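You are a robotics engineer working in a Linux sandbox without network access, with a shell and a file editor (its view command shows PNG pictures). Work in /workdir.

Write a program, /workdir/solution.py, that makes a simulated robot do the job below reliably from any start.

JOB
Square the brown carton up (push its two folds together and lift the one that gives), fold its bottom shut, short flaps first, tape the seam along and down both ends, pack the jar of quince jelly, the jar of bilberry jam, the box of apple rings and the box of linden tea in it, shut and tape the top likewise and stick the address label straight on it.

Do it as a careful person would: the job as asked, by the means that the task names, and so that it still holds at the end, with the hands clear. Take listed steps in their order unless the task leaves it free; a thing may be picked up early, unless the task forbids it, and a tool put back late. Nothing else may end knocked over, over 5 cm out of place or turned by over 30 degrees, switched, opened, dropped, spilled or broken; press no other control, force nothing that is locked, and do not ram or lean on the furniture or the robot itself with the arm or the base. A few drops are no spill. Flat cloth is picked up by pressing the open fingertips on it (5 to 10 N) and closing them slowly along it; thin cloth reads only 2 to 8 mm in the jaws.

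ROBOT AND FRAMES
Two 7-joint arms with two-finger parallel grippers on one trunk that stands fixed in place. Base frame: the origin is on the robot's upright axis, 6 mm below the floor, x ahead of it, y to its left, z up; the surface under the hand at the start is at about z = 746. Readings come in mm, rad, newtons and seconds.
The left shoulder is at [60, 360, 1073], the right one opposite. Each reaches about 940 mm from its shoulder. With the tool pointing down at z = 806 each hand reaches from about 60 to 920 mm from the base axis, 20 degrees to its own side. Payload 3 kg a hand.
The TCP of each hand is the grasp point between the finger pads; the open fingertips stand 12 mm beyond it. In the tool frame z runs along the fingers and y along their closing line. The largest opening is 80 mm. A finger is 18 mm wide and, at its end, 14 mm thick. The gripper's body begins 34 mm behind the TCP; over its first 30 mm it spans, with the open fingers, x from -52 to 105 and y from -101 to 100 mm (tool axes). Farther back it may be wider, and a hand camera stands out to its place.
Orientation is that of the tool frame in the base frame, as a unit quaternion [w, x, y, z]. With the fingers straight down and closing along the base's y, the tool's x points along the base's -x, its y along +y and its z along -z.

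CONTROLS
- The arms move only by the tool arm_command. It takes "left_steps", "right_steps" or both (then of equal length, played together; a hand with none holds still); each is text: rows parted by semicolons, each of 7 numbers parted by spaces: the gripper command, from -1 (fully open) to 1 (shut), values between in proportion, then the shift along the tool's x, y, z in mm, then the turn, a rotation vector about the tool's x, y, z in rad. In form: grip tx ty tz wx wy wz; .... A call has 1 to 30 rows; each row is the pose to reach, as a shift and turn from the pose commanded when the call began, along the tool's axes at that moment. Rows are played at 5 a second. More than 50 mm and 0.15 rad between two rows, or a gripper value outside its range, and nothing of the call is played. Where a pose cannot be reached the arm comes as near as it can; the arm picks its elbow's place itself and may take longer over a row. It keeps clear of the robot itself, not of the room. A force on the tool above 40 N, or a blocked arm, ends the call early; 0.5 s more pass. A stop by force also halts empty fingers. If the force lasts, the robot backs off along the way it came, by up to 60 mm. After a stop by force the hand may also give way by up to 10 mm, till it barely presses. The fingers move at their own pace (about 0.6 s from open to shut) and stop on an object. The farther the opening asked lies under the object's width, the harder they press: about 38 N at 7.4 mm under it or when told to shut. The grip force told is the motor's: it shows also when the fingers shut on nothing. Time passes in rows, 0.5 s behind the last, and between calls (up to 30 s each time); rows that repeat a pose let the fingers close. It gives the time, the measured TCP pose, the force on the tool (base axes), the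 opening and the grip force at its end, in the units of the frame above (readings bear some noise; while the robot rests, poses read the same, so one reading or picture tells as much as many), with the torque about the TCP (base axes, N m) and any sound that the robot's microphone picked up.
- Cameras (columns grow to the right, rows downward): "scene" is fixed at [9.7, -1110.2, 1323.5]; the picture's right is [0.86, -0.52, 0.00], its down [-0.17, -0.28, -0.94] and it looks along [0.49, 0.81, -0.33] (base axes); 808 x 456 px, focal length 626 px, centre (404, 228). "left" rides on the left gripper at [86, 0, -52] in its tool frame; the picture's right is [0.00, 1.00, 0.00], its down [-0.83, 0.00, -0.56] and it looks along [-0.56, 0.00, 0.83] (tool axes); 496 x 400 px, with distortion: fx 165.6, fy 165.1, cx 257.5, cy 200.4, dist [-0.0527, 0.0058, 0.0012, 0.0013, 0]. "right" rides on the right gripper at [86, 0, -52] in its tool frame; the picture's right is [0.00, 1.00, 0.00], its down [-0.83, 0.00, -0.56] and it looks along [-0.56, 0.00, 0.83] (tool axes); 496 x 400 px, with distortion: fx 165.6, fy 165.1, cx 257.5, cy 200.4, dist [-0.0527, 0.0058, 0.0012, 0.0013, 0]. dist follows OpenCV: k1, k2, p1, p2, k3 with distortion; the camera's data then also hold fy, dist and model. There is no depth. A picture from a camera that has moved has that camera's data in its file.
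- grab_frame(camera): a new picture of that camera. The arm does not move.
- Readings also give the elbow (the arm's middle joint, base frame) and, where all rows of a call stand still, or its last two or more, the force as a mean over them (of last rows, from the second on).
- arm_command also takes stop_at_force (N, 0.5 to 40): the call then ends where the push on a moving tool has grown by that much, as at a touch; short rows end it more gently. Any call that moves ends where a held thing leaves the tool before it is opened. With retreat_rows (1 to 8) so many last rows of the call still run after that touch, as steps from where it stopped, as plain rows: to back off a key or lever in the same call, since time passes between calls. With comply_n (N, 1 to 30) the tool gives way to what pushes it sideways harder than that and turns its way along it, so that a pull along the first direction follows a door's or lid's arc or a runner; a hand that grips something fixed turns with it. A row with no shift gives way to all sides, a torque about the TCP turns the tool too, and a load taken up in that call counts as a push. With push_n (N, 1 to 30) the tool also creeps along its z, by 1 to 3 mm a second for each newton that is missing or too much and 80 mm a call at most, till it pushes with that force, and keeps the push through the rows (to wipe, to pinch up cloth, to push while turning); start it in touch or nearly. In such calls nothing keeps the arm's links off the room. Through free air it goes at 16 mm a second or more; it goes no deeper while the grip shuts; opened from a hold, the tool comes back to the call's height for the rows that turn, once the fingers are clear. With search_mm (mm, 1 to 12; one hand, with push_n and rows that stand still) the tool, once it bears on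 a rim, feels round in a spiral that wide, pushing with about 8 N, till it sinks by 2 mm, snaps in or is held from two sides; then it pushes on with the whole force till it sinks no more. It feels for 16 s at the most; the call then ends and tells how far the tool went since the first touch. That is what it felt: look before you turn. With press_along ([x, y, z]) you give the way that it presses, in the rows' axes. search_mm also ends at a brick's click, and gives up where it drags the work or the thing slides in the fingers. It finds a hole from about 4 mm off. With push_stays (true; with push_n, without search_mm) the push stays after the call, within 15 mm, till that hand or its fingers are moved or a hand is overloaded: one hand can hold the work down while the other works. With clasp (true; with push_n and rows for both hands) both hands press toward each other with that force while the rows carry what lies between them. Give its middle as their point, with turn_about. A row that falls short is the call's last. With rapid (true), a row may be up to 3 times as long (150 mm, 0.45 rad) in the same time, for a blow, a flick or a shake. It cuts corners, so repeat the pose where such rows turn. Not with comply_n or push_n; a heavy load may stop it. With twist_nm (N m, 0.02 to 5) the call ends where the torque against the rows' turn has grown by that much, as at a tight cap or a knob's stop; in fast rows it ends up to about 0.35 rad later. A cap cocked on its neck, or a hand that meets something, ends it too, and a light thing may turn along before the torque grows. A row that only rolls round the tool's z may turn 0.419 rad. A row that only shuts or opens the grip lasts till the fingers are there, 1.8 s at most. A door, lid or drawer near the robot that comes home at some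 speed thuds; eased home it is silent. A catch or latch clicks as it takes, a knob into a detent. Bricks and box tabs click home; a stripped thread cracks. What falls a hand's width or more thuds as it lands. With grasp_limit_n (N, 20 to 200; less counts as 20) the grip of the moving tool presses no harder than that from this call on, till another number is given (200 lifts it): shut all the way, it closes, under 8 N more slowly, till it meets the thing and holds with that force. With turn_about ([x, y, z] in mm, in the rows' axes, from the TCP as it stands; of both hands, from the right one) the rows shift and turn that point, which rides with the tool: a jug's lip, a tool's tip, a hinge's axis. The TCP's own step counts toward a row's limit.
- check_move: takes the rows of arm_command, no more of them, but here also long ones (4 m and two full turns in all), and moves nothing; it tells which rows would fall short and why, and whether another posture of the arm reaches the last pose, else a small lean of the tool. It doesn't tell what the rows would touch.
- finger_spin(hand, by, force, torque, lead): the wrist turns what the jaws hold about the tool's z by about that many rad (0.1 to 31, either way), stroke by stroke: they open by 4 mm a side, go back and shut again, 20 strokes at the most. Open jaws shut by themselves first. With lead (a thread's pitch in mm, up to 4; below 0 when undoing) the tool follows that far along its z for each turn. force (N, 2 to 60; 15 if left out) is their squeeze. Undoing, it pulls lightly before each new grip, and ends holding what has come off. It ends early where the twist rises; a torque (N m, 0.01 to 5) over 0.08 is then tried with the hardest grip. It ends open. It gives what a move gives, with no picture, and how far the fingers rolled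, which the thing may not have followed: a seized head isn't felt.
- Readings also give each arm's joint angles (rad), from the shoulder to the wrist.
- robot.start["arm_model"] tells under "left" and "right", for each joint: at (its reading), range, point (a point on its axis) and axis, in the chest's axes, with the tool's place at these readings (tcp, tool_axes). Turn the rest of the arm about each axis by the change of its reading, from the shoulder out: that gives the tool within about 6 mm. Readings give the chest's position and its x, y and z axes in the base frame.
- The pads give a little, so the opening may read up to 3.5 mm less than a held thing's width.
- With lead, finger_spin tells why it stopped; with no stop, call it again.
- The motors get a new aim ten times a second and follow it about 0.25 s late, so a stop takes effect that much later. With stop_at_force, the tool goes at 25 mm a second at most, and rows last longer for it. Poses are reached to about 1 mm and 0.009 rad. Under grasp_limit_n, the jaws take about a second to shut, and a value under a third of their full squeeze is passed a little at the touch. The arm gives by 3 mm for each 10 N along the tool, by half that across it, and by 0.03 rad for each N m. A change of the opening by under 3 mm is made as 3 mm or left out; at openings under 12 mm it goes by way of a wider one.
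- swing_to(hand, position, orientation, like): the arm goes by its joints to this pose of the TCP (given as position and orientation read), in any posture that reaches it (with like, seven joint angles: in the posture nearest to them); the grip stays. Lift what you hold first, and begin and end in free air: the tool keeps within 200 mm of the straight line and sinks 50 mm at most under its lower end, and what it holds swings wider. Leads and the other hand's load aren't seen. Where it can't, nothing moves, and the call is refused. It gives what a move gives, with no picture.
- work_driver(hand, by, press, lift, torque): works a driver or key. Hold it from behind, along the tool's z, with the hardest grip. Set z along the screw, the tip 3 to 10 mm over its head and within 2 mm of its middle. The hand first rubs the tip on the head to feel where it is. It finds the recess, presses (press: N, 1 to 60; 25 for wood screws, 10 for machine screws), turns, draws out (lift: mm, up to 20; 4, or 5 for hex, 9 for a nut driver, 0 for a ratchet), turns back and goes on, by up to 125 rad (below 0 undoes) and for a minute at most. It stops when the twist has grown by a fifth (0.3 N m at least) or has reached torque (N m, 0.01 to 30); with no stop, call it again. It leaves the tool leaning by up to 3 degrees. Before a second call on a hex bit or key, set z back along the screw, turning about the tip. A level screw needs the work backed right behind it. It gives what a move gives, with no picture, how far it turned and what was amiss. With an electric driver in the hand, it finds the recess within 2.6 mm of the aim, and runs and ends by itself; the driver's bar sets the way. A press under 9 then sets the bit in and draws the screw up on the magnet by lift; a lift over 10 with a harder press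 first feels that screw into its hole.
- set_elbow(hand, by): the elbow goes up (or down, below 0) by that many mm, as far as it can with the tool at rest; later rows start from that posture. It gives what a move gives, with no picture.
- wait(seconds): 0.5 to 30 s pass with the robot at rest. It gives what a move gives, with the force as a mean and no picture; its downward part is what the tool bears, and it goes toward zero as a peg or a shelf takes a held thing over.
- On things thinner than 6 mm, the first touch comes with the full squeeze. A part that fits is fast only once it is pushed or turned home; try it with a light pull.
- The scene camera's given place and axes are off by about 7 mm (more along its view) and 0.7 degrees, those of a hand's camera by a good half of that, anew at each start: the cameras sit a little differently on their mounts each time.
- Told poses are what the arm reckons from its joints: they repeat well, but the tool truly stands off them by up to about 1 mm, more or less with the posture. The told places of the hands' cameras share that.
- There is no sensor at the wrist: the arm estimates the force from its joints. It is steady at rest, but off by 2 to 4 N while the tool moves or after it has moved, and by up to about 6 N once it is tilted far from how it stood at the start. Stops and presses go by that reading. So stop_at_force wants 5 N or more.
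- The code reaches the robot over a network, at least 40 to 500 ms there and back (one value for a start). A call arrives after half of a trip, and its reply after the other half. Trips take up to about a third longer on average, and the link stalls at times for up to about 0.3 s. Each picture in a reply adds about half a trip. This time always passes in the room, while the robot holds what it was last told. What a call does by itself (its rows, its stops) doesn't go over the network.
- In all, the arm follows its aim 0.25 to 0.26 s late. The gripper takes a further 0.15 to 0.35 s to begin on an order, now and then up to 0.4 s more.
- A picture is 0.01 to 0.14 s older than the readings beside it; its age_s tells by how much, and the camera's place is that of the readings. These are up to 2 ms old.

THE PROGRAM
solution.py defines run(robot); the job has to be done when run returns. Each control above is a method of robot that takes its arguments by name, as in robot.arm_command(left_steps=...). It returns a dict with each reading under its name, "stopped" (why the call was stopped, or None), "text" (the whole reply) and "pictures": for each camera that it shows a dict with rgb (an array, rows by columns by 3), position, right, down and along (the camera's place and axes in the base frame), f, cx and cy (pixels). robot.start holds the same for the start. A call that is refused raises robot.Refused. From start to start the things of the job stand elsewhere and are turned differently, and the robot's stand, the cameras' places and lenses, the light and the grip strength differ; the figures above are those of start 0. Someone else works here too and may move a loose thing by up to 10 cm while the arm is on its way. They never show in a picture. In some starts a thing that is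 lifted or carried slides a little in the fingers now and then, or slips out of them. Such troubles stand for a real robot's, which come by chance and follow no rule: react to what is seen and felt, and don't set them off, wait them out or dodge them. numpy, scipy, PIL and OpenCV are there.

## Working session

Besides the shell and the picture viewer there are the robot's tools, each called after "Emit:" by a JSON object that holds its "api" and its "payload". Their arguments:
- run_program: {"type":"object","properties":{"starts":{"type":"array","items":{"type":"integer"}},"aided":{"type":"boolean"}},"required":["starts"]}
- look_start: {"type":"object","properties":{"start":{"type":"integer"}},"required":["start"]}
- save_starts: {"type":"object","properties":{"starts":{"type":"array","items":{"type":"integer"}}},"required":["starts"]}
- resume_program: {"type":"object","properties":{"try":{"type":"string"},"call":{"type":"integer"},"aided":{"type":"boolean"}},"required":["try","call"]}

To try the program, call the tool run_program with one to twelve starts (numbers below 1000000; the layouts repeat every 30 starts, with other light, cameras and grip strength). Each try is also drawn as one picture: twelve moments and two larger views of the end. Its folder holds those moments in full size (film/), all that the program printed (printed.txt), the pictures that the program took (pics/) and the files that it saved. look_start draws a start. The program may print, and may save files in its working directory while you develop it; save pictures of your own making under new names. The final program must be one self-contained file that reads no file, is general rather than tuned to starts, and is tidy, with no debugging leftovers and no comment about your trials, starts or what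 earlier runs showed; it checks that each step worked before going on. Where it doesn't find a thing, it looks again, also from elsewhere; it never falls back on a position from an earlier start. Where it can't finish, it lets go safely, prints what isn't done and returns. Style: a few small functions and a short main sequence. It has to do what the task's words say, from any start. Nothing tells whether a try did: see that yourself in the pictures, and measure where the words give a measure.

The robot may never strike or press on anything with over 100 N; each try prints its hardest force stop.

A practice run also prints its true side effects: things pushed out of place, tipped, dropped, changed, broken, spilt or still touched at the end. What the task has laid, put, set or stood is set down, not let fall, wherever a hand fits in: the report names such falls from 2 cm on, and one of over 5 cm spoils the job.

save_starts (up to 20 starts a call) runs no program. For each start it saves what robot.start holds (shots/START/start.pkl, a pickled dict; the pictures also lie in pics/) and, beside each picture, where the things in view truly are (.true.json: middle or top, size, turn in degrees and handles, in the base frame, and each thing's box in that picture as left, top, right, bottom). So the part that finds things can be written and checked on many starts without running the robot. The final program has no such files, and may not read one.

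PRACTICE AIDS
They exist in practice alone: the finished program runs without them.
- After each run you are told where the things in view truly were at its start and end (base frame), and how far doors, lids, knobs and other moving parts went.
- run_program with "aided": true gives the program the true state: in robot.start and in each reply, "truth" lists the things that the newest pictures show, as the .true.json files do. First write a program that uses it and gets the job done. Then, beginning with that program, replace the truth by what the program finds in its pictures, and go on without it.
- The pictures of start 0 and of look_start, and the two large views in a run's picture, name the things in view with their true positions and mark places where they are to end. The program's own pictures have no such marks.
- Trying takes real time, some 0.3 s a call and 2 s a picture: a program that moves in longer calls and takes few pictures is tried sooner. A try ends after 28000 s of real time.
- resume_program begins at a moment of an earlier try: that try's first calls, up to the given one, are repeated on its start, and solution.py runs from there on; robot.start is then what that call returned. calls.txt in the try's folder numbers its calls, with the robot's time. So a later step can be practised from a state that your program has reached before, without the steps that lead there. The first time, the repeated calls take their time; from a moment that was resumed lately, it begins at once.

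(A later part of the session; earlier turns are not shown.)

```bash
cd /workdir && wc -l src/*.py && cat src/d_arms.py src/e_bench.py
```

```text
   87 src/a_geo.py
   86 src/b_shapes.py
  192 src/c_vision.py
  168 src/d_arms.py
  171 src/e_bench.py
   80 src/f_poses.py
  233 src/g_plan.py
  176 src/h_carton.py
   97 src/i_tape.py
   56 src/j_pack.py
   87 src/k_label.py
   30 src/z_main.py
 1463 total
# ------------------------------------------------------------------ the arms

DOWN = turn(Y, 180)
HOME_JOINTS = [0.1, 0, 0, 2.3, 0, 1.0, 0.1]


class Failed(Exception):
    """A step did not work."""


class Blocked(Failed):
    """A hand has met something."""


class Unreachable(Failed):
    """An arm has not got to a pose."""


class Slipped(Failed):
    """What was held has left the fingers."""


def aim(hand, lean=0, twist=0, pitch=0):
    """Fingers down, then: pitch lifts the camera, twist swings it outward, lean lays the wrist outward."""
    return turn(X, -SIDE[hand] * lean) @ turn(Z, -SIDE[hand] * twist) @ turn(Y, pitch) @ DOWN


def tips(point, orientation, x=0, y=0):
    """The tool pose that puts a spot of the fingertips' plane on a point."""
    return shift(*point) @ orientation @ shift(-x, -y, -12)


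def both(pose_of, *args, frame=np.eye(4)):
    return {hand: frame @ pose_of(hand, *args) for hand in SIDE}


def moved(change, poses):
    return {hand: change @ pose for hand, pose in poses.items()}


def twist_of(hand, pose):
    """A pose's twist, within the turn that the wrist can make."""
    _, _, z, w = Rotation.from_matrix((pose @ DOWN)[:3, :3]).as_quat()
    return wrap(-SIDE[hand] * 2 * np.degrees(np.arctan2(z, w)) - 45) + 45


def strain(hand, pose):
    """Zero where a hand is at ease; it grows toward the ends of the reach and of the wrist."""
    x, y, _ = apply(pose, (0, 0, -207)) * (1, SIDE[hand], 1) - (60, 360, 0)
    reach, wrist = np.hypot(x, y), twist_of(hand, pose) + np.degrees(np.arctan2(y, x)) - 45
    outward = pose[:2, 2] @ (x, SIDE[hand] * y) / reach
    return max(0, abs(wrist) - 135) + max(0, abs(reach - 530) - 200) + 200 * max(0, outward - .3)


def eased(hand, pose):
    """A hand that points down close to its shoulder is tilted about the TCP, so that the elbow need not fold fully."""
    for _ in range(3 if pose[2, 2] < -.8 else 0):
        x, y, z = apply(pose, (0, 0, -207)) - (60, SIDE[hand] * 360, 1073)
        cramped = max(0, 228 - np.hypot(np.hypot(x, y) - 88, z))
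        pose = pose @ turn(np.array([-y, x, 0]) / np.hypot(x, y) @ pose[:3, :3], cramped / 3.6)
    return pose


def paced(start, end, speed=240, spin=42):
    """Rows from some hands' poses to others, at speed (mm/s) and spin (deg/s) at the most."""
    steps = [step(start[hand], end[hand]) for hand in start]
    count = int(5 * max(max(norm(way) / speed, np.degrees(norm(angle)) / spin) for way, angle in steps)) + 1
    return [{hand: between(start[hand], end[hand], (i + 1) / count) for hand in start} for i in range(count)]


class Arms:
    """Moves both hands through poses in the base frame."""

    def __init__(self, robot):
        self.robot, self.reply, self.heard = robot, robot.start, ''
        self.aimed = both(self.pose)
        self.opening = dict.fromkeys(SIDE, 80)

    def pose(self, hand):
        pose = shift(*self.reply[hand + '_position'])
        pose[:3, :3] = Rotation.from_quat(np.roll(self.reply[hand + '_orientation'], -1)).as_matrix()
        return pose

    def gap(self, hand):
        return self.reply[hand + '_finger_gap']

    def call(self, control, **arguments):
        try:
            self.reply = getattr(self.robot, control)(**arguments)
        except self.robot.Refused as refusal:
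            raise Failed(str(refusal))
        text, stopped = self.reply['text'], self.reply['stopped']
        self.heard += ' '.join(line for line in text.splitlines() if 'heard' in line)
        if stopped or 'out of reach' in text and control != 'set_elbow':
            self.aimed = both(self.pose)
            if not stopped:
                raise Unreachable('a pose was out of reach')
            raise (Slipped if 'left the tool' in stopped else Blocked if 'force' in stopped else Failed)(stopped)

    def row(self, hand, pose):
        numbers = [1 - self.opening[hand] / 40, *np.concatenate(step(self.aimed[hand], pose))]
        return ' '.join(f'{number:.5f}' for number in numbers)

    def move(self, *waypoints, speed=220, spin=40, **options):
        """Go through waypoints, each a dict of poses by hand."""
        rows = [{hand: self.aimed[hand] for waypoint in waypoints for hand in waypoint}]
        for waypoint in waypoints:
            for row in paced(rows[-1], {**rows[-1], **waypoint}, speed, spin):
                rows += paced(rows[-1], {hand: eased(hand, row[hand]) for hand in row})
        rows.append(rows[-1])
        for first in range(1, len(rows), 30):
            batch = rows[first:first + 30]
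            steps = {hand + '_steps': '; '.join(self.row(hand, row[hand]) for row in batch) for hand in batch[0]}
            self.call('arm_command', **steps, **options)
            self.aimed.update(batch[-1])

    def lead(self, hand, *poses, **options):
        self.move(*({hand: pose} for pose in poses), **options)

    def feel(self, hand, pose, early=0):
        """Go gently to a pose. A touch ends the move, and may come that much early."""
        try:
            self.lead(hand, pose, stop_at_force=12)
        except Blocked:
            if apart(self.pose(hand), pose, 0) > early:
                raise

    def grip(self, hands, gap, limit=200):
        self.opening.update(dict.fromkeys(hands, gap))
        self.move(*[{hand: self.aimed[hand] for hand in hands}] * 3, grasp_limit_n=limit)

    def let_go(self, hands):
        """Open the fingers a little and draw the hands back along them."""
        for hand in hands:
            self.grip([hand], min(80, self.gap(hand) + 22))
            self.lead(hand, self.aimed[hand] @ shift(z=-70), speed=100)
            self.opening[hand] = 80

    def swing(self, hand, pose):
        orientation = np.roll(Rotation.from_matrix(pose[:3, :3]).as_quat(), 1)
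        self.call('swing_to', hand=hand, position=pose[:3, 3].tolist(), orientation=orientation.tolist(),
                  like=HOME_JOINTS)
        self.aimed[hand] = pose

    def travel(self, goals, height):
        """Rise to a height, cross over with the wrists turning the way that they can, and come down to the goals."""
        def high(poses):
            return {hand: above(poses[hand], max(0, height - poses[hand][2, 3])) for hand in goals}
        start, end, middle = high(self.aimed), high(goals), {}
        for hand in goals:
            middle[hand] = between(start[hand], end[hand], .5)
            twists = twist_of(hand, start[hand]), twist_of(hand, end[hand])
            if np.ptp(twists) > 140:
                middle[hand] = shift(*middle[hand][:3, 3]) @ aim(hand, twist=np.mean(twists))
        self.move(start, middle, end, goals)

    def bear(self, hands, direction, depth, point=(0, 0, 12), slack=12):
        """Creep along a direction till each hand is held back by depth: a light, springy press."""
        gone = 0
        while gone < depth + slack:
            missing = {hand: depth - apply(self.aimed[hand] - self.pose(hand), point) @ direction for hand in hands}
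            if max(map(abs, missing.values())) < .8:
                return {hand: self.aimed[hand] for hand in hands}
            self.move({hand: shift(*direction * missing[hand]) @ self.aimed[hand] for hand in hands}, speed=15)
            gone += max(map(abs, missing.values()))
        raise Failed('there was nothing to press on')


# ------------------------------------------------------------------ the table and what stands on it

# Places of the left hand's camera (x, y, z), with the hand's twist and pitch; the right hand mirrors them.
SURVEY = [(500, 190, 1150, 0, -9), (420, 200, 1150, 0, -48), (500, 450, 1150, 0, -19),
          (560, 420, 1150, 90, -24), (640, 330, 1150, 170, -19), (600, 230, 1150, 90, 0)]


class Bench:
    """What is known of the table and the things on it."""

    def __init__(self, robot):
        self.arms = Arms(robot)
        self.mounts = dict.fromkeys(SIDE, np.eye(4))
        self.shapes = {**SHAPES, 'carton': FLAT}
        self.at, self.spots, self.hand_for = {}, {}, {'feeder': 'left', 'tape gun': 'right'}
        self.top, self.table, self.busy = self.arms.pose('left')[2, 3] - 330, None, None

    def look(self, hands=SIDE):
        return [View(hand, self.arms.robot.grab_frame(camera=hand)['pictures'][hand], self.arms.gap(hand),
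                     self.mounts[hand]) for hand in hands]

    def look_around(self):
        views = []
        for x, y, z, twist, pitch in SURVEY:
            self.arms.move({hand: shift(x, side * y, z) @ aim(hand, 0, twist, pitch) @ shift(*-CAMERA[:3, 3])
                            for hand, side in SIDE.items()})
            views += self.look()
        return views

    def travel(self, goals, height=330):
        self.arms.travel(goals, self.top + height)

    def home(self, hands=SIDE, out=290):
        """Take the hands up and aside, into an easy posture."""
        height = max(330, size_of(self, 'carton')[2] + 170)
        goals = {hand: shift(470, SIDE[hand] * out, self.top + height) @ DOWN for hand in hands}
        with suppress(Unreachable):
            self.travel(goals, height)
        for hand in hands:
            self.arms.swing(hand, goals[hand])

    def inset(self, points):
        """How far points lie inside the table's edge."""
        return -self.table.distance(points * (1, 1, 0))

    def room(self, points, names):
        """The distance of each point from the nearest of the named things."""
        return np.min([part.distance(apply(inv(self.at[name]), points))
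                       for name in names for part in self.shapes[name]], 0, initial=1e3)

    def search(self, name, form, views, free_height=False):
        """Find a thing round where it was last, or anywhere on the table. Gives its pose and how well it fits."""
        def vacant(points):
            return (self.inset(points) > -30) & (self.room(points + Z * 20, set(self.at) - {name, 'carton'}) > 12)
        last = self.at.get(name, shift(650))
        reach = (360, 360) if name in self.at else (520, 820)
        candidates = scan(LEAFLET_FOOT if name == 'leaflet' else form, views, (*last[:2, 3], self.top), reach, vacant)
        if name not in ('tape gun', 'feeder', *JARS):
            candidates = [(pose @ turn(Z, 180 * (pose[:3, 0] @ last[:3, 0] < 0)), score) for pose, score in candidates]
        return best_fit(form, views, candidates, free_height)

    def forms(self, name):
        """The shapes that a thing may have now."""
        return next((forms for forms in FORMS if self.shapes[name] in forms), [self.shapes[name]])

    def in_place(self, name, views, within=15):
        """Whether the views show a thing near where it was; if so, its pose and form are brought up to date."""
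        def best_form(start):
            return max(((*fit(form, views, start), form) for form in self.forms(name)), key=lambda found: found[1])
        pose, quality, form = best_form(self.at[name])
        if quality < .7:
            elsewhere = best_form(self.search(name, self.shapes[name], views)[0])
            if elsewhere[1] > quality + .1 * (quality > .38):
                pose, quality, form = elsewhere
        off = apart(pose, self.at[name], 0)
        if quality < (.38 if off > 6 else .15 if name == 'tape gun' else .28) or off > within:
            return False
        self.at[name], self.shapes[name] = pose, form
        return True

    def unmoved(self, name):
        """A quick check that tolerates a poor view and changes nothing."""
        pose, quality = fit(self.shapes[name], self.look(), self.at[name])
        return quality > .25 and apart(pose, self.at[name], 0) < 10

    def locate(self, name):
        """Find a thing with the hands out of the way, looking from more places if need be."""
        views = []
        for look in (self.look, self.look_around):
            self.home()
            views += [view for view in look() if self.hand_for.get(name, view.hand) == view.hand]
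            if self.in_place(name, views, within=350):
                return self.at[name]
        raise Failed(f'the {name} is not to be seen')

    def expect(self, form, pose):
        """See that the carton has taken a new form; if not, it counts as having the old one still."""
        old, self.shapes['carton'], self.at['carton'] = self.shapes['carton'], form, pose
        try:
            self.locate('carton')
        except Failed:
            self.shapes['carton'] = old
            raise

    def find_fallen(self, name, pose):
        """Find a thing that has fallen from a pose, whichever side it has landed on."""
        self.at[name] = level(*pose[:2, 3], self.top, yaw_of(pose))
        self.home()
        views = [view for view in self.look() + self.look_around() if view.hand == self.hand_for[name]]
        found = [(*self.search(name, form, views), form) for form in [SHAPES[name], *TUMBLED[name]]]
        pose, quality, form = max(found, key=lambda one: one[1] + .1 * (one is found[0]))
        if quality < .3:
            raise Failed(f'the {name} has fallen out of sight')
        self.at[name], self.shapes[name] = pose, form

    def lying(self, name):
        return name in JARS and self.shapes[name] is not SHAPES[name]

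    def approach(self, name, hover, height=330):
        """Bring hands to hover(), a dict of poses, and follow the thing if it has been moved meanwhile."""
        for _ in range(3):
            self.travel(hover(), height)
            if self.in_place(name, self.look(hover())):
                return self.at[name]
            self.locate(name)
        raise Failed(f'the {name} is not where it seems to be')


def find_table(bench, views):
    """The table's rough height is where the views agree on its colour."""
    plane = grid(range(100, 1300, 8), range(-900, 900, 8), (0,)).reshape(150, -1, 3)
    shares = {z: share(views, ('table',), plane + Z * z) for z in range(690, 800, 6)}
    bench.top = min(shares, key=lambda z: np.sum(shares[z] * (1 - shares[z])))
    patches = cv2.connectedComponents(np.uint8(shares[bench.top] > .7))[1]
    large = (np.bincount(patches.ravel()) > 800)[patches] & (patches > 0)
    corners = cv2.boxPoints(cv2.minAreaRect(plane[large][:, :2].astype(np.float32)))
    bench.table = Part((), np.array([(x, y, z) for x, y in corners for z in (-1e3, 1e3)]))


def slots_on_left(flat, views):
    """Whether the dark slots between the flaps lie left of the flat carton's middle."""
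    def brightness(side):
        lines = grid([*range(-120, -60, 5), *range(65, 125, 5)], side * np.arange(22, 46), (12,)).reshape(24, 24, 3)
        pixels = [view.project(apply(flat, lines)) for view in views]
        across = sum(sample(view.smooth[..., 0], spots).mean(0) for view, spots in zip(views, pixels)
                     if sample(view.free, spots).min() > .99)
        return np.min(across) / (np.max(across) + 1)
    return brightness(1) < brightness(-1)


def survey(bench):
    """Calibrate the hands' cameras, and find the table and everything on it."""
    bench.mounts, bench.at = dict.fromkeys(SIDE, np.eye(4)), {}
    views = bench.look() + bench.look_around()
    bench.mounts = calibrate(views)
    for view in views:
        view.pose = view.pose @ bench.mounts[view.hand]
    find_table(bench, views)
    for name, form in bench.shapes.items():
        bench.at[name], _ = bench.search(name, form, views, free_height=True)
    bench.top = np.median([bench.at[name][2, 3] for name in (*GOODS, 'feeder', 'tape gun')]) - .5
    for name, pose in bench.at.items():
        bench.at[name], quality = fit(bench.shapes[name], views, above(pose, bench.top - pose[2, 3]))
        if quality < .35:
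            raise Failed(f'the {name} is not to be seen')
    if not slots_on_left(bench.at['carton'], views):
        bench.at['carton'] = bench.at['carton'] @ turn(Z, 180)
    for pair in (BOXES, JARS):
        bench.hand_for.update(zip(sorted(pair, key=lambda name: -bench.at[name][1, 3]), SIDE))
```

```bash
cd /workdir && cat src/f_poses.py src/g_plan.py src/z_main.py
```

```text
# ------------------------------------------------------------------ hand poses at the carton
# The carton's frame stands on the table under its middle, with y along its length.

FLAT_TO_TUBE = shift(y=HALF_WIDTH)
GUN_GRIP = shift(-30, -17, 25) @ turn(Y, -15) @ DOWN
ROLLER = np.array([142.5, -51.5, 29])
LABEL_PLACE = level(40, 0, TOP_RIM + CARD, -90)


def fold_push(hand, angle, depth=0):
    """The fingertips' edge in the notch of a fold, with the short walls at an angle. The left fold stays down."""
    if hand == 'left':
        lean = np.interp(angle, (20, 50, 92), (12, 15, 38))
        height = 18 * sin(lean) + np.interp(lean, (12, 26, 38), (0, 2.5, 8.5))
        return tips((0, HALF_LENGTH + CARD * sin(angle) - depth * cos(angle), height), aim(hand, lean, 90), -9)
    radius = 2 * HALF_WIDTH - depth
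    return tips((0, -HALF_LENGTH - radius * cos(angle), CARD + radius * sin(angle)), aim(hand, 6, 90), -9)


def fold_side(hand):
    """The same fingertips on the table, just outside the flat carton's fold."""
    return shift(0, SIDE[hand] * 12, -8 * (hand == 'right')) @ fold_push(hand, 2)


def flap_tuck(angle):
    """The left fingertips on the lying carton's left bottom flap."""
    point = -46.5 - 55 * cos(angle) - CARD * sin(angle), HALF_LENGTH - 55 * sin(angle) + CARD * cos(angle), 103
    return tips(point, turn(Z, angle / 2) @ aim('left', 80, -90))


def clasp(hand, height, roll, off=0):
    """Open fingertips on an end wall, rolled about the carton's length, with the wrist raised."""
    tilt = 14 * cos(roll)
    point = 0, SIDE[hand] * (HALF_LENGTH + off + 7 * abs(sin(tilt))), 0
    return shift(z=height) @ turn(Y, roll) @ tips(point, aim(hand, 90 - tilt, -90))


def on_flap(hinge, angle, radius):
    """Distance from the carton's middle and height over the hinge of a spot on a flap's outer face."""
    return hinge - radius * sin(angle) + CARD * cos(angle), radius * cos(angle) + CARD * sin(angle)


def edge_press(hand, angle, depth):
    """Shut fingers on the free edge of the short flap on the hand's side."""
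    along, height = on_flap(HALF_LENGTH - 2 * cos(angle), angle, FLAP - 2 * sin(angle))
    return tips((5, SIDE[hand] * along, height - CARD - depth), aim(hand, pitch=22), -9)


def short_press(hand, angle):
    """The open left hand from above, or the right one from the side, on its short flap."""
    if hand == 'left':
        along, height = on_flap(HALF_LENGTH, angle, 78)
        return tips((5, along, height - CARD), aim(hand, pitch=22), -9, 42)
    along, height = on_flap(HALF_LENGTH - 5, min(angle + 5, 88), 30)
    return tips((-87, -along, height - CARD), aim(hand, 80, -90), -9)


def long_pinch(hand, angle, off=0):
    """A hand from the side round the end of a long flap: the right has the near one, the left the far one."""
    pose = shift(-HALF_WIDTH) @ turn(Y, angle) @ shift(-2, -110 - off, 72) @ aim('right', 80, -90)
    return turn(Z, 90 + 90 * SIDE[hand]) @ pose


def long_press(hand, angle, rise=0):
    """Shut fingers from above on the same long flap."""
    across, height = on_flap(HALF_WIDTH, angle, 68)
    orientation = aim('right', 20 if hand == 'right' else 0, 90)
    return turn(Z, 90 + 90 * SIDE[hand]) @ tips((-across, -95, height + rise), orientation, 9, -12)


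def label_pinch(lean):
    """The left hand from the side round a corner of the label, in the label's frame."""
    return tips((-48, 22, 0), aim('left', lean))


def gun_at(along, height, pitch, grip=GUN_GRIP):
    """The right hand with the gun's roller over the seam (along x), the gun's nose pitched down."""
    return shift(along, 0, height) @ turn(Y, pitch) @ turn(X, 90) @ shift(*-ROLLER) @ grip


# ------------------------------------------------------------------ where to work

# The places (x, y, yaw) of the carton at which the arms can do each part of the work, and the ideal one.
# For taping they lie on an arc about the right shoulder, where neither the wrist nor the elbow comes to its end.
PLACES = {'squaring': ([(x, y, yaw) for x, y, yaw in grid(range(435, 631, 15), range(-80, 141, 15), range(-18, 19, 3))
                        if x - max(6 * yaw, -3 * yaw) > 430], (530, 50, 0)),
          'folding': (grid(range(440, 601, 10), range(-90, 61, 10), (0,)), (510, 0, 0)),
          'taping': ([(60 + r * cos(a), r * sin(a) - 360, a + 54) for r in range(620, 671, 10) for a in range(34, 58)],
                     (510, 90, 99))}


def filled(corners, spacing):
    """Points that fill the box round some corners."""
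    return grid(*(np.linspace(low, high, int((high - low) / spacing) + 2)
                  for low, high in zip(corners.min(0), corners.max(0))))


def hand_cloud(poses, gap=80, spacing=35):
    points = np.vstack([filled(part, spacing) for part in hand_parts(gap)])
    return np.vstack([apply(pose, points) for pose in poses])


def thinned(*clouds):
    points = np.vstack(clouds)
    return points[np.unique((points / 30).round(), axis=0, return_index=True)[1]]


def spaces():
    """The space that each part of the work takes up, as points in the carton's frame."""
    squaring = [*both(fold_side).values(), fold_push('left', 92), flap_tuck(80), *both(clasp, 105, -45, 25).values()]
    folding = [pose for poses in (both(clasp, 104, -180, 25), both(clasp, 86, 0, 25),
                                  both(long_pinch, 70, frame=shift(z=WALL))) for pose in poses.values()]
    labelling = [turn(Z, 90) @ above(LABEL_PLACE, 18) @ label_pinch(68)]
    taping = [level(0, 0, TOP_RIM + CARD, -90) @ gun_at(*place) for place in (TO_FAR_END[-1], CUT[0], CUT[-1])]
    gun = apply(inv(GUN_GRIP), np.vstack([part.corners for part in SHAPES['tape gun']]))
    return {'squaring': thinned(apply(inv(FLAT_TO_TUBE), filled(FLAT[0].corners, 30)), hand_cloud(squaring)),
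            'folding': thinned(*(disc(0, 0, r, 10, 100) for r in (50, 100, 152)), hand_cloud(folding + labelling)),
            'taping': thinned(filled(TOP_UP[0].corners, 30), *(apply(pose, gun) for pose in taping), hand_cloud(taping))}


def choose_spot(bench, space, places, ideal):
    """The place near the ideal one that keeps a space clear of what stays put, with the carton well on the table."""
    def cost(place):
        spot = level(*place[:2], bench.top, place[2])
        room = bench.room(apply(spot, space), FIXED).min()
        tight = max(0, 25 - room) + 3 * max(0, 8 - room) + 2 * max(0, 115 - bench.inset(spot[:3, 3]))
        return tight + norm(np.subtract(place, ideal) * (1, 1, 6)) / 12
    x, y, yaw = min(places, key=cost)
    return level(x, y, bench.top, yaw)


def slide_path(bench, start, goal):
    """Poses that take the flat carton to a goal, by the way that keeps it farthest from what stays put."""
    sheet = filled(FLAT[0].corners, 30)[::2]
    spin = wrap(yaw_of(goal) - yaw_of(start))

    def path(x, y, part):
        via = shift(x, y) @ start @ turn(Z, part * spin)
        return [between(a, b, t) for a, b in ((start, via), (via, goal)) for t in np.linspace(1 / 6, 1, 6)]

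    def cost(poses):
        room = bench.room(np.array([apply(pose, sheet) for pose in poses]), FIXED).min(1)
        middles = np.array([start, *poses])[:, :3, 3]
        return (np.sum(np.maximum(0, 20 - room) ** 2) + np.sum(np.maximum(0, 100 - bench.inset(middles)) ** 2)
                + norm(np.diff(middles, axis=0), axis=1).sum())
    return min((path(*via) for via in grid(range(-120, 81, 40), range(-120, 121, 40), (0, .5))), key=cost)


def plan(bench):
    """Choose where to square, fold and tape the carton. Gives the points that have to be clear for that."""
    space = spaces()
    bench.spots = {work: choose_spot(bench, space[work], *PLACES[work]) for work in space}
    start = bench.at['carton']
    path = [start] + slide_path(bench, start, bench.spots['squaring'] @ inv(FLAT_TO_TUBE))
    return np.vstack([apply(bench.spots[work], space[work]) for work in space]
                     + [thinned(*(apply(pose, filled(FLAT[0].corners, 30)) for pose in path))])


# ------------------------------------------------------------------ carrying the goods


def size_of(bench, name):
    return np.ptp(np.vstack([part.corners for part in bench.shapes[name]]), axis=0)


def width_of(bench, name):
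    """How wide a thing is where it is gripped."""
    return 22 if name == 'tape gun' else 44 if name in JARS else size_of(bench, name)[1]


def grip_room(bench, name, grip):
    """The least distance of the open hand at a grip from any other thing, or from a wall beside the table."""
    points = hand_cloud([grip, above(grip, 60)], width_of(bench, name) + 20, 20)
    sideways = bench.inset(points * Y + bench.table.corners.mean(0) * X)
    return min(bench.room(points, set(bench.at) - {name}).min(), sideways.min() + 80)


def grip_cost(bench, name, grip):
    """Near zero for a grip that is easy to reach and leaves room to every other thing."""
    hand, room = bench.hand_for[name], grip_room(bench, name, grip)
    return strain(hand, grip) + abs(twist_of(hand, grip) - 20) / 90 + max(0, 15 - room) + 10 * max(0, 7 - room)


def grips_on(bench, name):
    """The grips on the gun's handle, on a jar's lid or across a box. A lying jar is taken aslant."""
    if name == 'tape gun':
        grips = [shift(4) @ GUN_GRIP]
    elif bench.lying(name):
        grips = [shift(30, 0, 27) @ turn(Y, tilt) @ turn(Z, yaw) @ DOWN for tilt, yaw in ((22, 180), (47, 0))]
    else:
        yaws = range(0, 360, 15 if name in JARS else 180)
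        grips = [level(0, 0, size_of(bench, name)[2] - 5, yaw) @ DOWN for yaw in yaws]
    return [bench.at[name] @ grip for grip in grips]


def choose_grip(bench, name):
    return min(grips_on(bench, name), key=lambda grip: grip_cost(bench, name, grip))


def drag_clear(bench, name, grip):
    """Drag a thing under the shut fingertips to where there is room for a grip."""
    arms, hand, start = bench.arms, bench.hand_for[name], bench.at[name]
    body = apply(start, filled(bench.shapes[name][0].corners, 25))

    def cost(way):
        room = bench.room(body + np.linspace(way / 6, way, 6)[:, None], set(bench.at) - {name}).min(1)
        tight = np.maximum(0, 6 - room).sum() + max(0, 50 - bench.inset(start[:3, 3] + way))
        return 5 * tight + grip_cost(bench, name, shift(*way) @ grip) + norm(way) / 10
    way = shift(*min(grid(range(-140, 141, 20), range(-140, 141, 20), (0,)), key=cost))
    press = min((start @ tips((0, 0, size_of(bench, name)[2]), turn(Z, yaw) @ DOWN) for yaw in range(0, 360, 30)),
                key=lambda pose: grip_cost(bench, name, pose))
    arms.opening[hand] = 0
    bench.travel({hand: above(press, 12)}, 150)
    arms.lead(hand, press, speed=10)
    press = arms.bear([hand], -Z, 2.5)[hand]
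    arms.lead(hand, way @ press, above(way @ press, 60), speed=50)
    bench.at[name] = way @ start


def close_in(bench, name):
    """Come down round a thing and shut the fingers; the gun's handle is slid along till its roll bears on them."""
    arms, hand, width = bench.arms, bench.hand_for[name], width_of(bench, name)
    back = shift(*bench.at[name][:3, 0] * (0 if name in GOODS else -16))
    arms.opening[hand] = width + 20
    bench.travel({hand: above(back @ choose_grip(bench, name), 45)}, 130)
    if not bench.in_place(name, bench.look([hand]), within=6):
        raise Blocked(f'the {name} has moved')
    grip = min(grips_on(bench, name), key=lambda pose: apart(pose, arms.aimed[hand]))
    arms.feel(hand, back @ grip)
    if name not in GOODS:
        arms.grip([hand], width + 8)
        arms.lead(hand, grip, speed=25)
    arms.grip([hand], 0, 20 if name in GOODS else 200)
    if abs(arms.gap(hand) - width) > 5:
        raise Blocked(f'the {name} is not between the fingers')
    return grip


def take(bench, name):
    """Grip a thing, wherever it has got to meanwhile. Gives the grip."""
    arms, hand = bench.arms, bench.hand_for[name]
    for _ in range(6):
        arms.opening[hand] = 80
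        bench.approach(name, lambda: {hand: above(choose_grip(bench, name), 85)})
        grip = choose_grip(bench, name)
        try:
            if name not in BOXES or grip_room(bench, name, grip) > 4:
                return close_in(bench, name)
            drag_clear(bench, name, grip)
        except Blocked:
            arms.let_go([hand])
            bench.locate(name)
    raise Failed(f'the {name} could not be gripped')


def set_down(bench, name, held, place):
    """Stand a held thing on the table and let go of it."""
    arms, hand, grip = bench.arms, bench.hand_for[name], place @ inv(held)
    bench.travel({hand: above(grip, 40)})
    arms.feel(hand, grip, 20)
    arms.let_go([hand])
    bench.at[name] = place


def carry(bench, name, use, put_back=False):
    """Pick a thing up for use(held), with held its pose in the hand, and fetch it again if it slips."""
    arms, hand, origin, used = bench.arms, bench.hand_for[name], None, False
    for _ in range(5):
        grip = take(bench, name)
        held = inv(grip) @ bench.at[name]
        origin = bench.at[name] if origin is None else origin
        try:
            arms.lead(hand, above(grip, 100), speed=100)
            if bench.lying(name):
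                bench.shapes[name], held = SHAPES[name], held @ ON_SIDE
                park(bench, name, held)
                continue
            if not used:
                use(held)
                used = True
            return set_down(bench, name, held, origin) if put_back else None
        except Slipped:
            arms.opening[hand] = 80
            bench.find_fallen(name, arms.pose(hand) @ held)
        except Failed:
            set_down(bench, name, held, origin)
            raise
    raise Failed(f'the {name} keeps slipping')


def park(bench, name, held):
    """Set a held thing down near by, well on the table and out of the way."""
    start = bench.at[name]
    places = grid(range(280, 960, 20), SIDE[bench.hand_for[name]] * np.arange(0, 700, 20), (bench.top,))
    others, inset = bench.room(places + Z * 10, set(bench.at) - {name}), bench.inset(places)
    cost = (4 * np.maximum(0, 75 - KDTree(bench.busy).query(places + Z * 45)[0]) + np.maximum(0, 85 - others)
            + 4 * np.maximum(0, 40 - inset) + np.maximum(0, 150 - inset) / 4 + norm(places - start[:3, 3], axis=1) / 30)
    options = [(cost[i] + abs(spin) / 40, level(*places[i], yaw_of(start) + spin))
               for i in np.argsort(cost)[:80:2] for spin in range(-180, 180, 30)]
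    _, place = min(options, key=lambda option: option[0] + 2 * grip_cost(bench, name, option[1] @ inv(held)))
    set_down(bench, name, held, place)


def make_room(bench):
    """Set aside the goods that stand where the work is to be done."""
    bench.busy = plan(bench)
    for name in sorted(GOODS, key=lambda name: -size_of(bench, name)[2]):
        if bench.room(bench.busy, [name]).min() < 18:
            bench.home()
            carry(bench, name, lambda held: park(bench, name, held))
            bench.locate(name)


# ------------------------------------------------------------------ the job

STEPS = [survey, make_room, square_up, stand_up, fold_bottom, tape_bottom, turn_over, pack, fold_top, tape_top,
         stick_label, press_label]


def attempt(bench, act):
    """Do a step, and try again with the hands cleared if it fails. Tells whether it is done."""
    for _ in range(3):
        try:
            act(bench)
            return True
        except Failed as failure:
            print(f'{act.__name__}: {failure}')
            log('RETRY', act.__name__, str(failure)[:150])
        for hand in SIDE:
            with suppress(Failed):
                bench.arms.let_go([hand])
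        with suppress(Failed):
            bench.home()
    return False


def run(robot):
    bench = Bench(robot)
    for index, act in enumerate(STEPS):
        if not attempt(bench, act):
            print('Not done:', ', '.join(rest.__name__.replace('_', ' ') for rest in STEPS[index:]))
            return
    print('The carton is packed, taped and labelled.')
```

```bash
cd /workdir && cat src/i_tape.py src/k_label.py
```

```text
# ------------------------------------------------------------------ taping

# The roller's way: along the seam, over the top face, and the gun's pitch.
TO_FAR_END = [(165, 80, 100), (150, -50, 100)]
ONTO_SEAM = [(132, -3, 100), (131, 5, 98), (127, 12, 95), (120, 12, 92), (116, 5, 92), (70, 5, 92)]
ALONG_SEAM = [(40, 5, 92), (0, 5, 80), (-50, 4, 60), (-110, 3, 45)]
TO_NEAR_END = [(-120, 4, 40), (-128, 4, 30), (-134, -2, 20), (-135, -11, 12), (-130, -12, 12)]
CUT = [(-128, -55, 12), (-130, -55, 25), (-131, -55, 45), (-136, -55, 55), (-140, -55, 65), (-160, -55, 65)]
AWAY = [(-170, 40, 65), (50, 80, 65)]


def gun_grip(bench, top):
    """See from the left hand how the gun lies in the right one. Gives the hand's pose in the gun's frame."""
    raised = above(bench.arms.aimed['right'], 200)
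    bench.travel({'left': top @ shift(-30, 0, 280) @ aim('left', pitch=-40), 'right': raised})
    bench.arms.lead('right', top @ shift(y=-170) @ gun_at(130, 100, 85), top @ gun_at(*TO_FAR_END[0]))
    hand = bench.arms.pose('right')
    pose, quality = fit(GUN_ON_EDGE, bench.look(['left']), hand @ inv(GUN_GRIP) @ turn(X, 90))
    grip = turn(X, 90) @ inv(pose) @ hand
    log('CHECK gun', quality, apply(GUN_GRIP @ inv(grip), [(0, 0, 29), ROLLER]).ravel(), bench.arms.robot.fresh.get('blue tape gun') and apply(GUN_GRIP @ inv(hand), bench.arms.robot.truth['blue tape gun']['centre']), bench.arms.reply['right_finger_force'])
    return grip if quality > .35 else GUN_GRIP


def lay_tape(bench, top):
    """The left hand holds the flaps down while the right one runs the gun up the far end, along and down the near."""
    arms = bench.arms
    grip = gun_grip(bench, top)

    def run_gun(way, **pace):
        arms.heard = ''
        arms.lead('right', *(top @ gun_at(*place, grip) for place in way), **pace)
        return arms.heard
    astride = top @ tips((-70, 0, 0), DOWN)
    arms.lead('left', above(astride, 80))
    arms.lead('left', above(astride, 25), speed=80)
    arms.lead('left', above(astride, -4), speed=25)
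    arms.bear(['left'], -Z, 4.5)
    top = above(top, (arms.pose('left') - astride)[2, 3])
    run_gun(TO_FAR_END)
    caught = next((along for along in range(133, 116, -2) if 'rip' in run_gun([(along, -50, 100)], speed=15)), None)
    if not caught:
        raise Failed('the tape does not catch')
    run_gun([(caught, -10, 100), *ONTO_SEAM], speed=20)
    beside = top @ tips((0, 62, -9), aim('left', 40, 90), 9)
    arms.lead('left', above(astride, 40), shift(0, 150, 60) @ astride, above(beside, 30))
    arms.lead('left', beside, speed=25)
    run_gun(ALONG_SEAM, speed=30)
    run_gun(TO_NEAR_END, speed=25, spin=20)
    top = arms.bear(['right'], top[:3, 0], 3.2)['right'] @ inv(gun_at(*TO_NEAR_END[-1], grip))
    run_gun(CUT, speed=25, spin=15)
    arms.lead('left', shift(0, 40, 40) @ beside, shift(0, 200, 120) @ beside, speed=120)
    run_gun(AWAY)


def look_at_ends(bench):
    """Views of the shut carton from beyond each of its ends."""
    frame = above(bench.at['carton'], size_of(bench, 'carton')[2] + 90)
    hand, views = 'left' if frame[1, 3] > 0 else 'right', []
    for end in (1, -1):
        bench.travel({hand: frame @ level(0, end * 150, 0, -end * 90) @ DOWN}, 200)
        views += bench.look([hand])
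    bench.home([hand])
    return views


def is_taped(bench, height):
    """Whether tape, which is redder than the card beside it, shows along the seam and well down both ends."""
    top, views = above(bench.at['carton'], height + CARD), look_at_ends(bench)

    def contrast(view, strip):
        red, green, _ = np.log(sample(view.smooth, view.project(apply(top, [strip, strip * (5, 1, 1)]))) + 1).T
        return (red - green) @ (1, -1)
    seam = np.maximum(*(contrast(view, grid((-9, 9), range(-110, 111, 10), (0,))) for view in views))
    ends = [contrast(view, grid((-9, 9), (end * 124,), range(-40, -10, 3))) for view, end in zip(views, (1, -1))]
    log('CHECK tape', *(np.mean(part > .07).round(2) for part in (seam, *ends)))
    return all(np.mean(part > .07) > .8 for part in (seam, *ends))


def tape(bench, height):
    """Tape the flaps at a height shut."""
    slide_shut(bench, height, bench.spots['taping'])
    top = above(look_over(bench), height + CARD) @ turn(Z, -90)
    bench.home()
    carry(bench, 'tape gun', lambda held: lay_tape(bench, top), put_back=True)
    bench.locate('carton')
    if not is_taped(bench, height):
        raise Failed('the tape does not cover the seam and both ends')


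def tape_bottom(bench):
    tape(bench, BOTTOM_RIM)


def tape_top(bench):
    tape(bench, TOP_RIM)


# ------------------------------------------------------------------ labelling


def take_label(bench):
    """Pinch the end that hangs over the feeder, from the side, and peel the label off."""
    arms = bench.arms
    feeder = bench.approach('feeder', lambda: {'left': bench.at['feeder'] @ shift(-20, 0, 200) @ DOWN})
    label = above(feeder, 75.5)
    arms.opening['left'] = 40
    arms.lead('left', label @ shift(-10, 60, 110) @ label_pinch(59), label @ shift(0, 45, 6) @ label_pinch(59))
    arms.lead('left', label @ shift(0, 10, 6) @ label_pinch(59), label @ label_pinch(59), speed=30)
    arms.grip(['left'], 0)
    arms.lead('left', above(label, 45) @ label_pinch(59), label @ shift(-10, 0, 90) @ label_pinch(59), speed=30)


def straight_pinch(bench, place):
    """See from the right hand how the label lies in the left one. Gives the pose that lays it straight on a place."""
    pinch, hover = shift(0, -4, 18) @ label_pinch(68), above(place, 40)
    bench.travel({'left': hover @ pinch}, 230)
    bench.travel({'right': place @ shift(60, -20, 240) @ aim('right', pitch=25)})
    label, quality = fit(LABEL, bench.look(['right']), hover @ shift(0, -2, 8) @ turn(X, 28))
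    log('CHECK held label', quality, fp(inv(hover) @ label), [fp(inv(hover) @ level(*t['centre'], t['yaw'] + 90)) + str((t['tilt'], t['centre'][2] - hover[2, 3])) for t in [bench.arms.robot.fresh.get('address label')] if t])
    if quality < .35:
        raise Failed('the label is not in the hand')
    return place @ turn(Z, -yaw_of(inv(hover) @ label)) @ pinch


def lay_label(bench, place):
    """Lay the label's free edge on the carton, hold it there while the left hand lets go, and dab it down."""
    arms = bench.arms

    def dab(x, y):
        touch = place @ tips((x, y, 0), aim('right', 20, 90), 9)
        arms.lead('right', above(arms.aimed['right'], 16), above(touch, 16), speed=80)
        arms.lead('right', above(touch, -3), speed=25)
        arms.bear(['right'], -Z, 3)
    pinch = straight_pinch(bench, place)
    arms.opening['right'] = 0
    bench.travel({'right': place @ tips((40, -90, 40), aim('right', 20, 90))}, 200)
    arms.lead('left', above(pinch, 25), pinch, speed=30)
    dab(40, -20)
    dab(-35, -22)
    arms.grip(['left'], 8)
    arms.lead('left', shift(y=45, z=6) @ pinch, speed=20)
    arms.lead('left', shift(y=150, z=100) @ pinch)
    for spot in ((0, 0), (42, -24), (42, 26), (-42, 26)):
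        dab(*spot)


def find_label(bench):
    """The label's pose on the carton."""
    views = look_at_ends(bench)
    bench.in_place('carton', views)
    place = bench.at['carton'] @ LABEL_PLACE
    rough, _ = next(scan(LABEL, views, place[:3, 3], (160, 160), lambda spots: norm(spots - place[:3, 3], axis=2) < 50))
    label, quality = fit(LABEL, views, level(*rough[:3, 3], wrap(yaw_of(rough), 180)))
    log('CHECK label', quality, fp(inv(place) @ label))
    if quality < .5 or abs(yaw_of(inv(place) @ label)) > 8:
        raise Failed('the label does not lie straight on the carton')
    return label


def stick_label(bench):
    slide_shut(bench, TOP_RIM, bench.spots['folding'] @ turn(Z, 90))
    place = look_over(bench) @ LABEL_PLACE
    take_label(bench)
    lay_label(bench, place)
    bench.arms.opening = dict.fromkeys(SIDE, 80)
    bench.home()


def press_label(bench):
    """Dab the whole label down with the flat fingertips."""
    arms, label = bench.arms, find_label(bench)
    dabs = [label @ tips((x * (-1) ** row, y, 0), aim('right', 0, 90))
            for row, y in enumerate((-29, -10, 10, 29)) for x in (-42, -14, 14, 42)]
    arms.opening['right'] = 0
    bench.travel({'right': above(dabs[0], 15)}, 200)
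    arms.lead('right', above(dabs[0], -2), speed=15)
    depth = (arms.bear(['right'], -Z, 3.5)['right'] - dabs[0])[2, 3]
    arms.lead('right', *(above(dab, depth + height) for dab in dabs for height in (11, 0, 0, 11)), speed=25)
    arms.lead('right', above(dabs[-1], 40))
    arms.opening['right'] = 80
    bench.home()
    find_label(bench)
```

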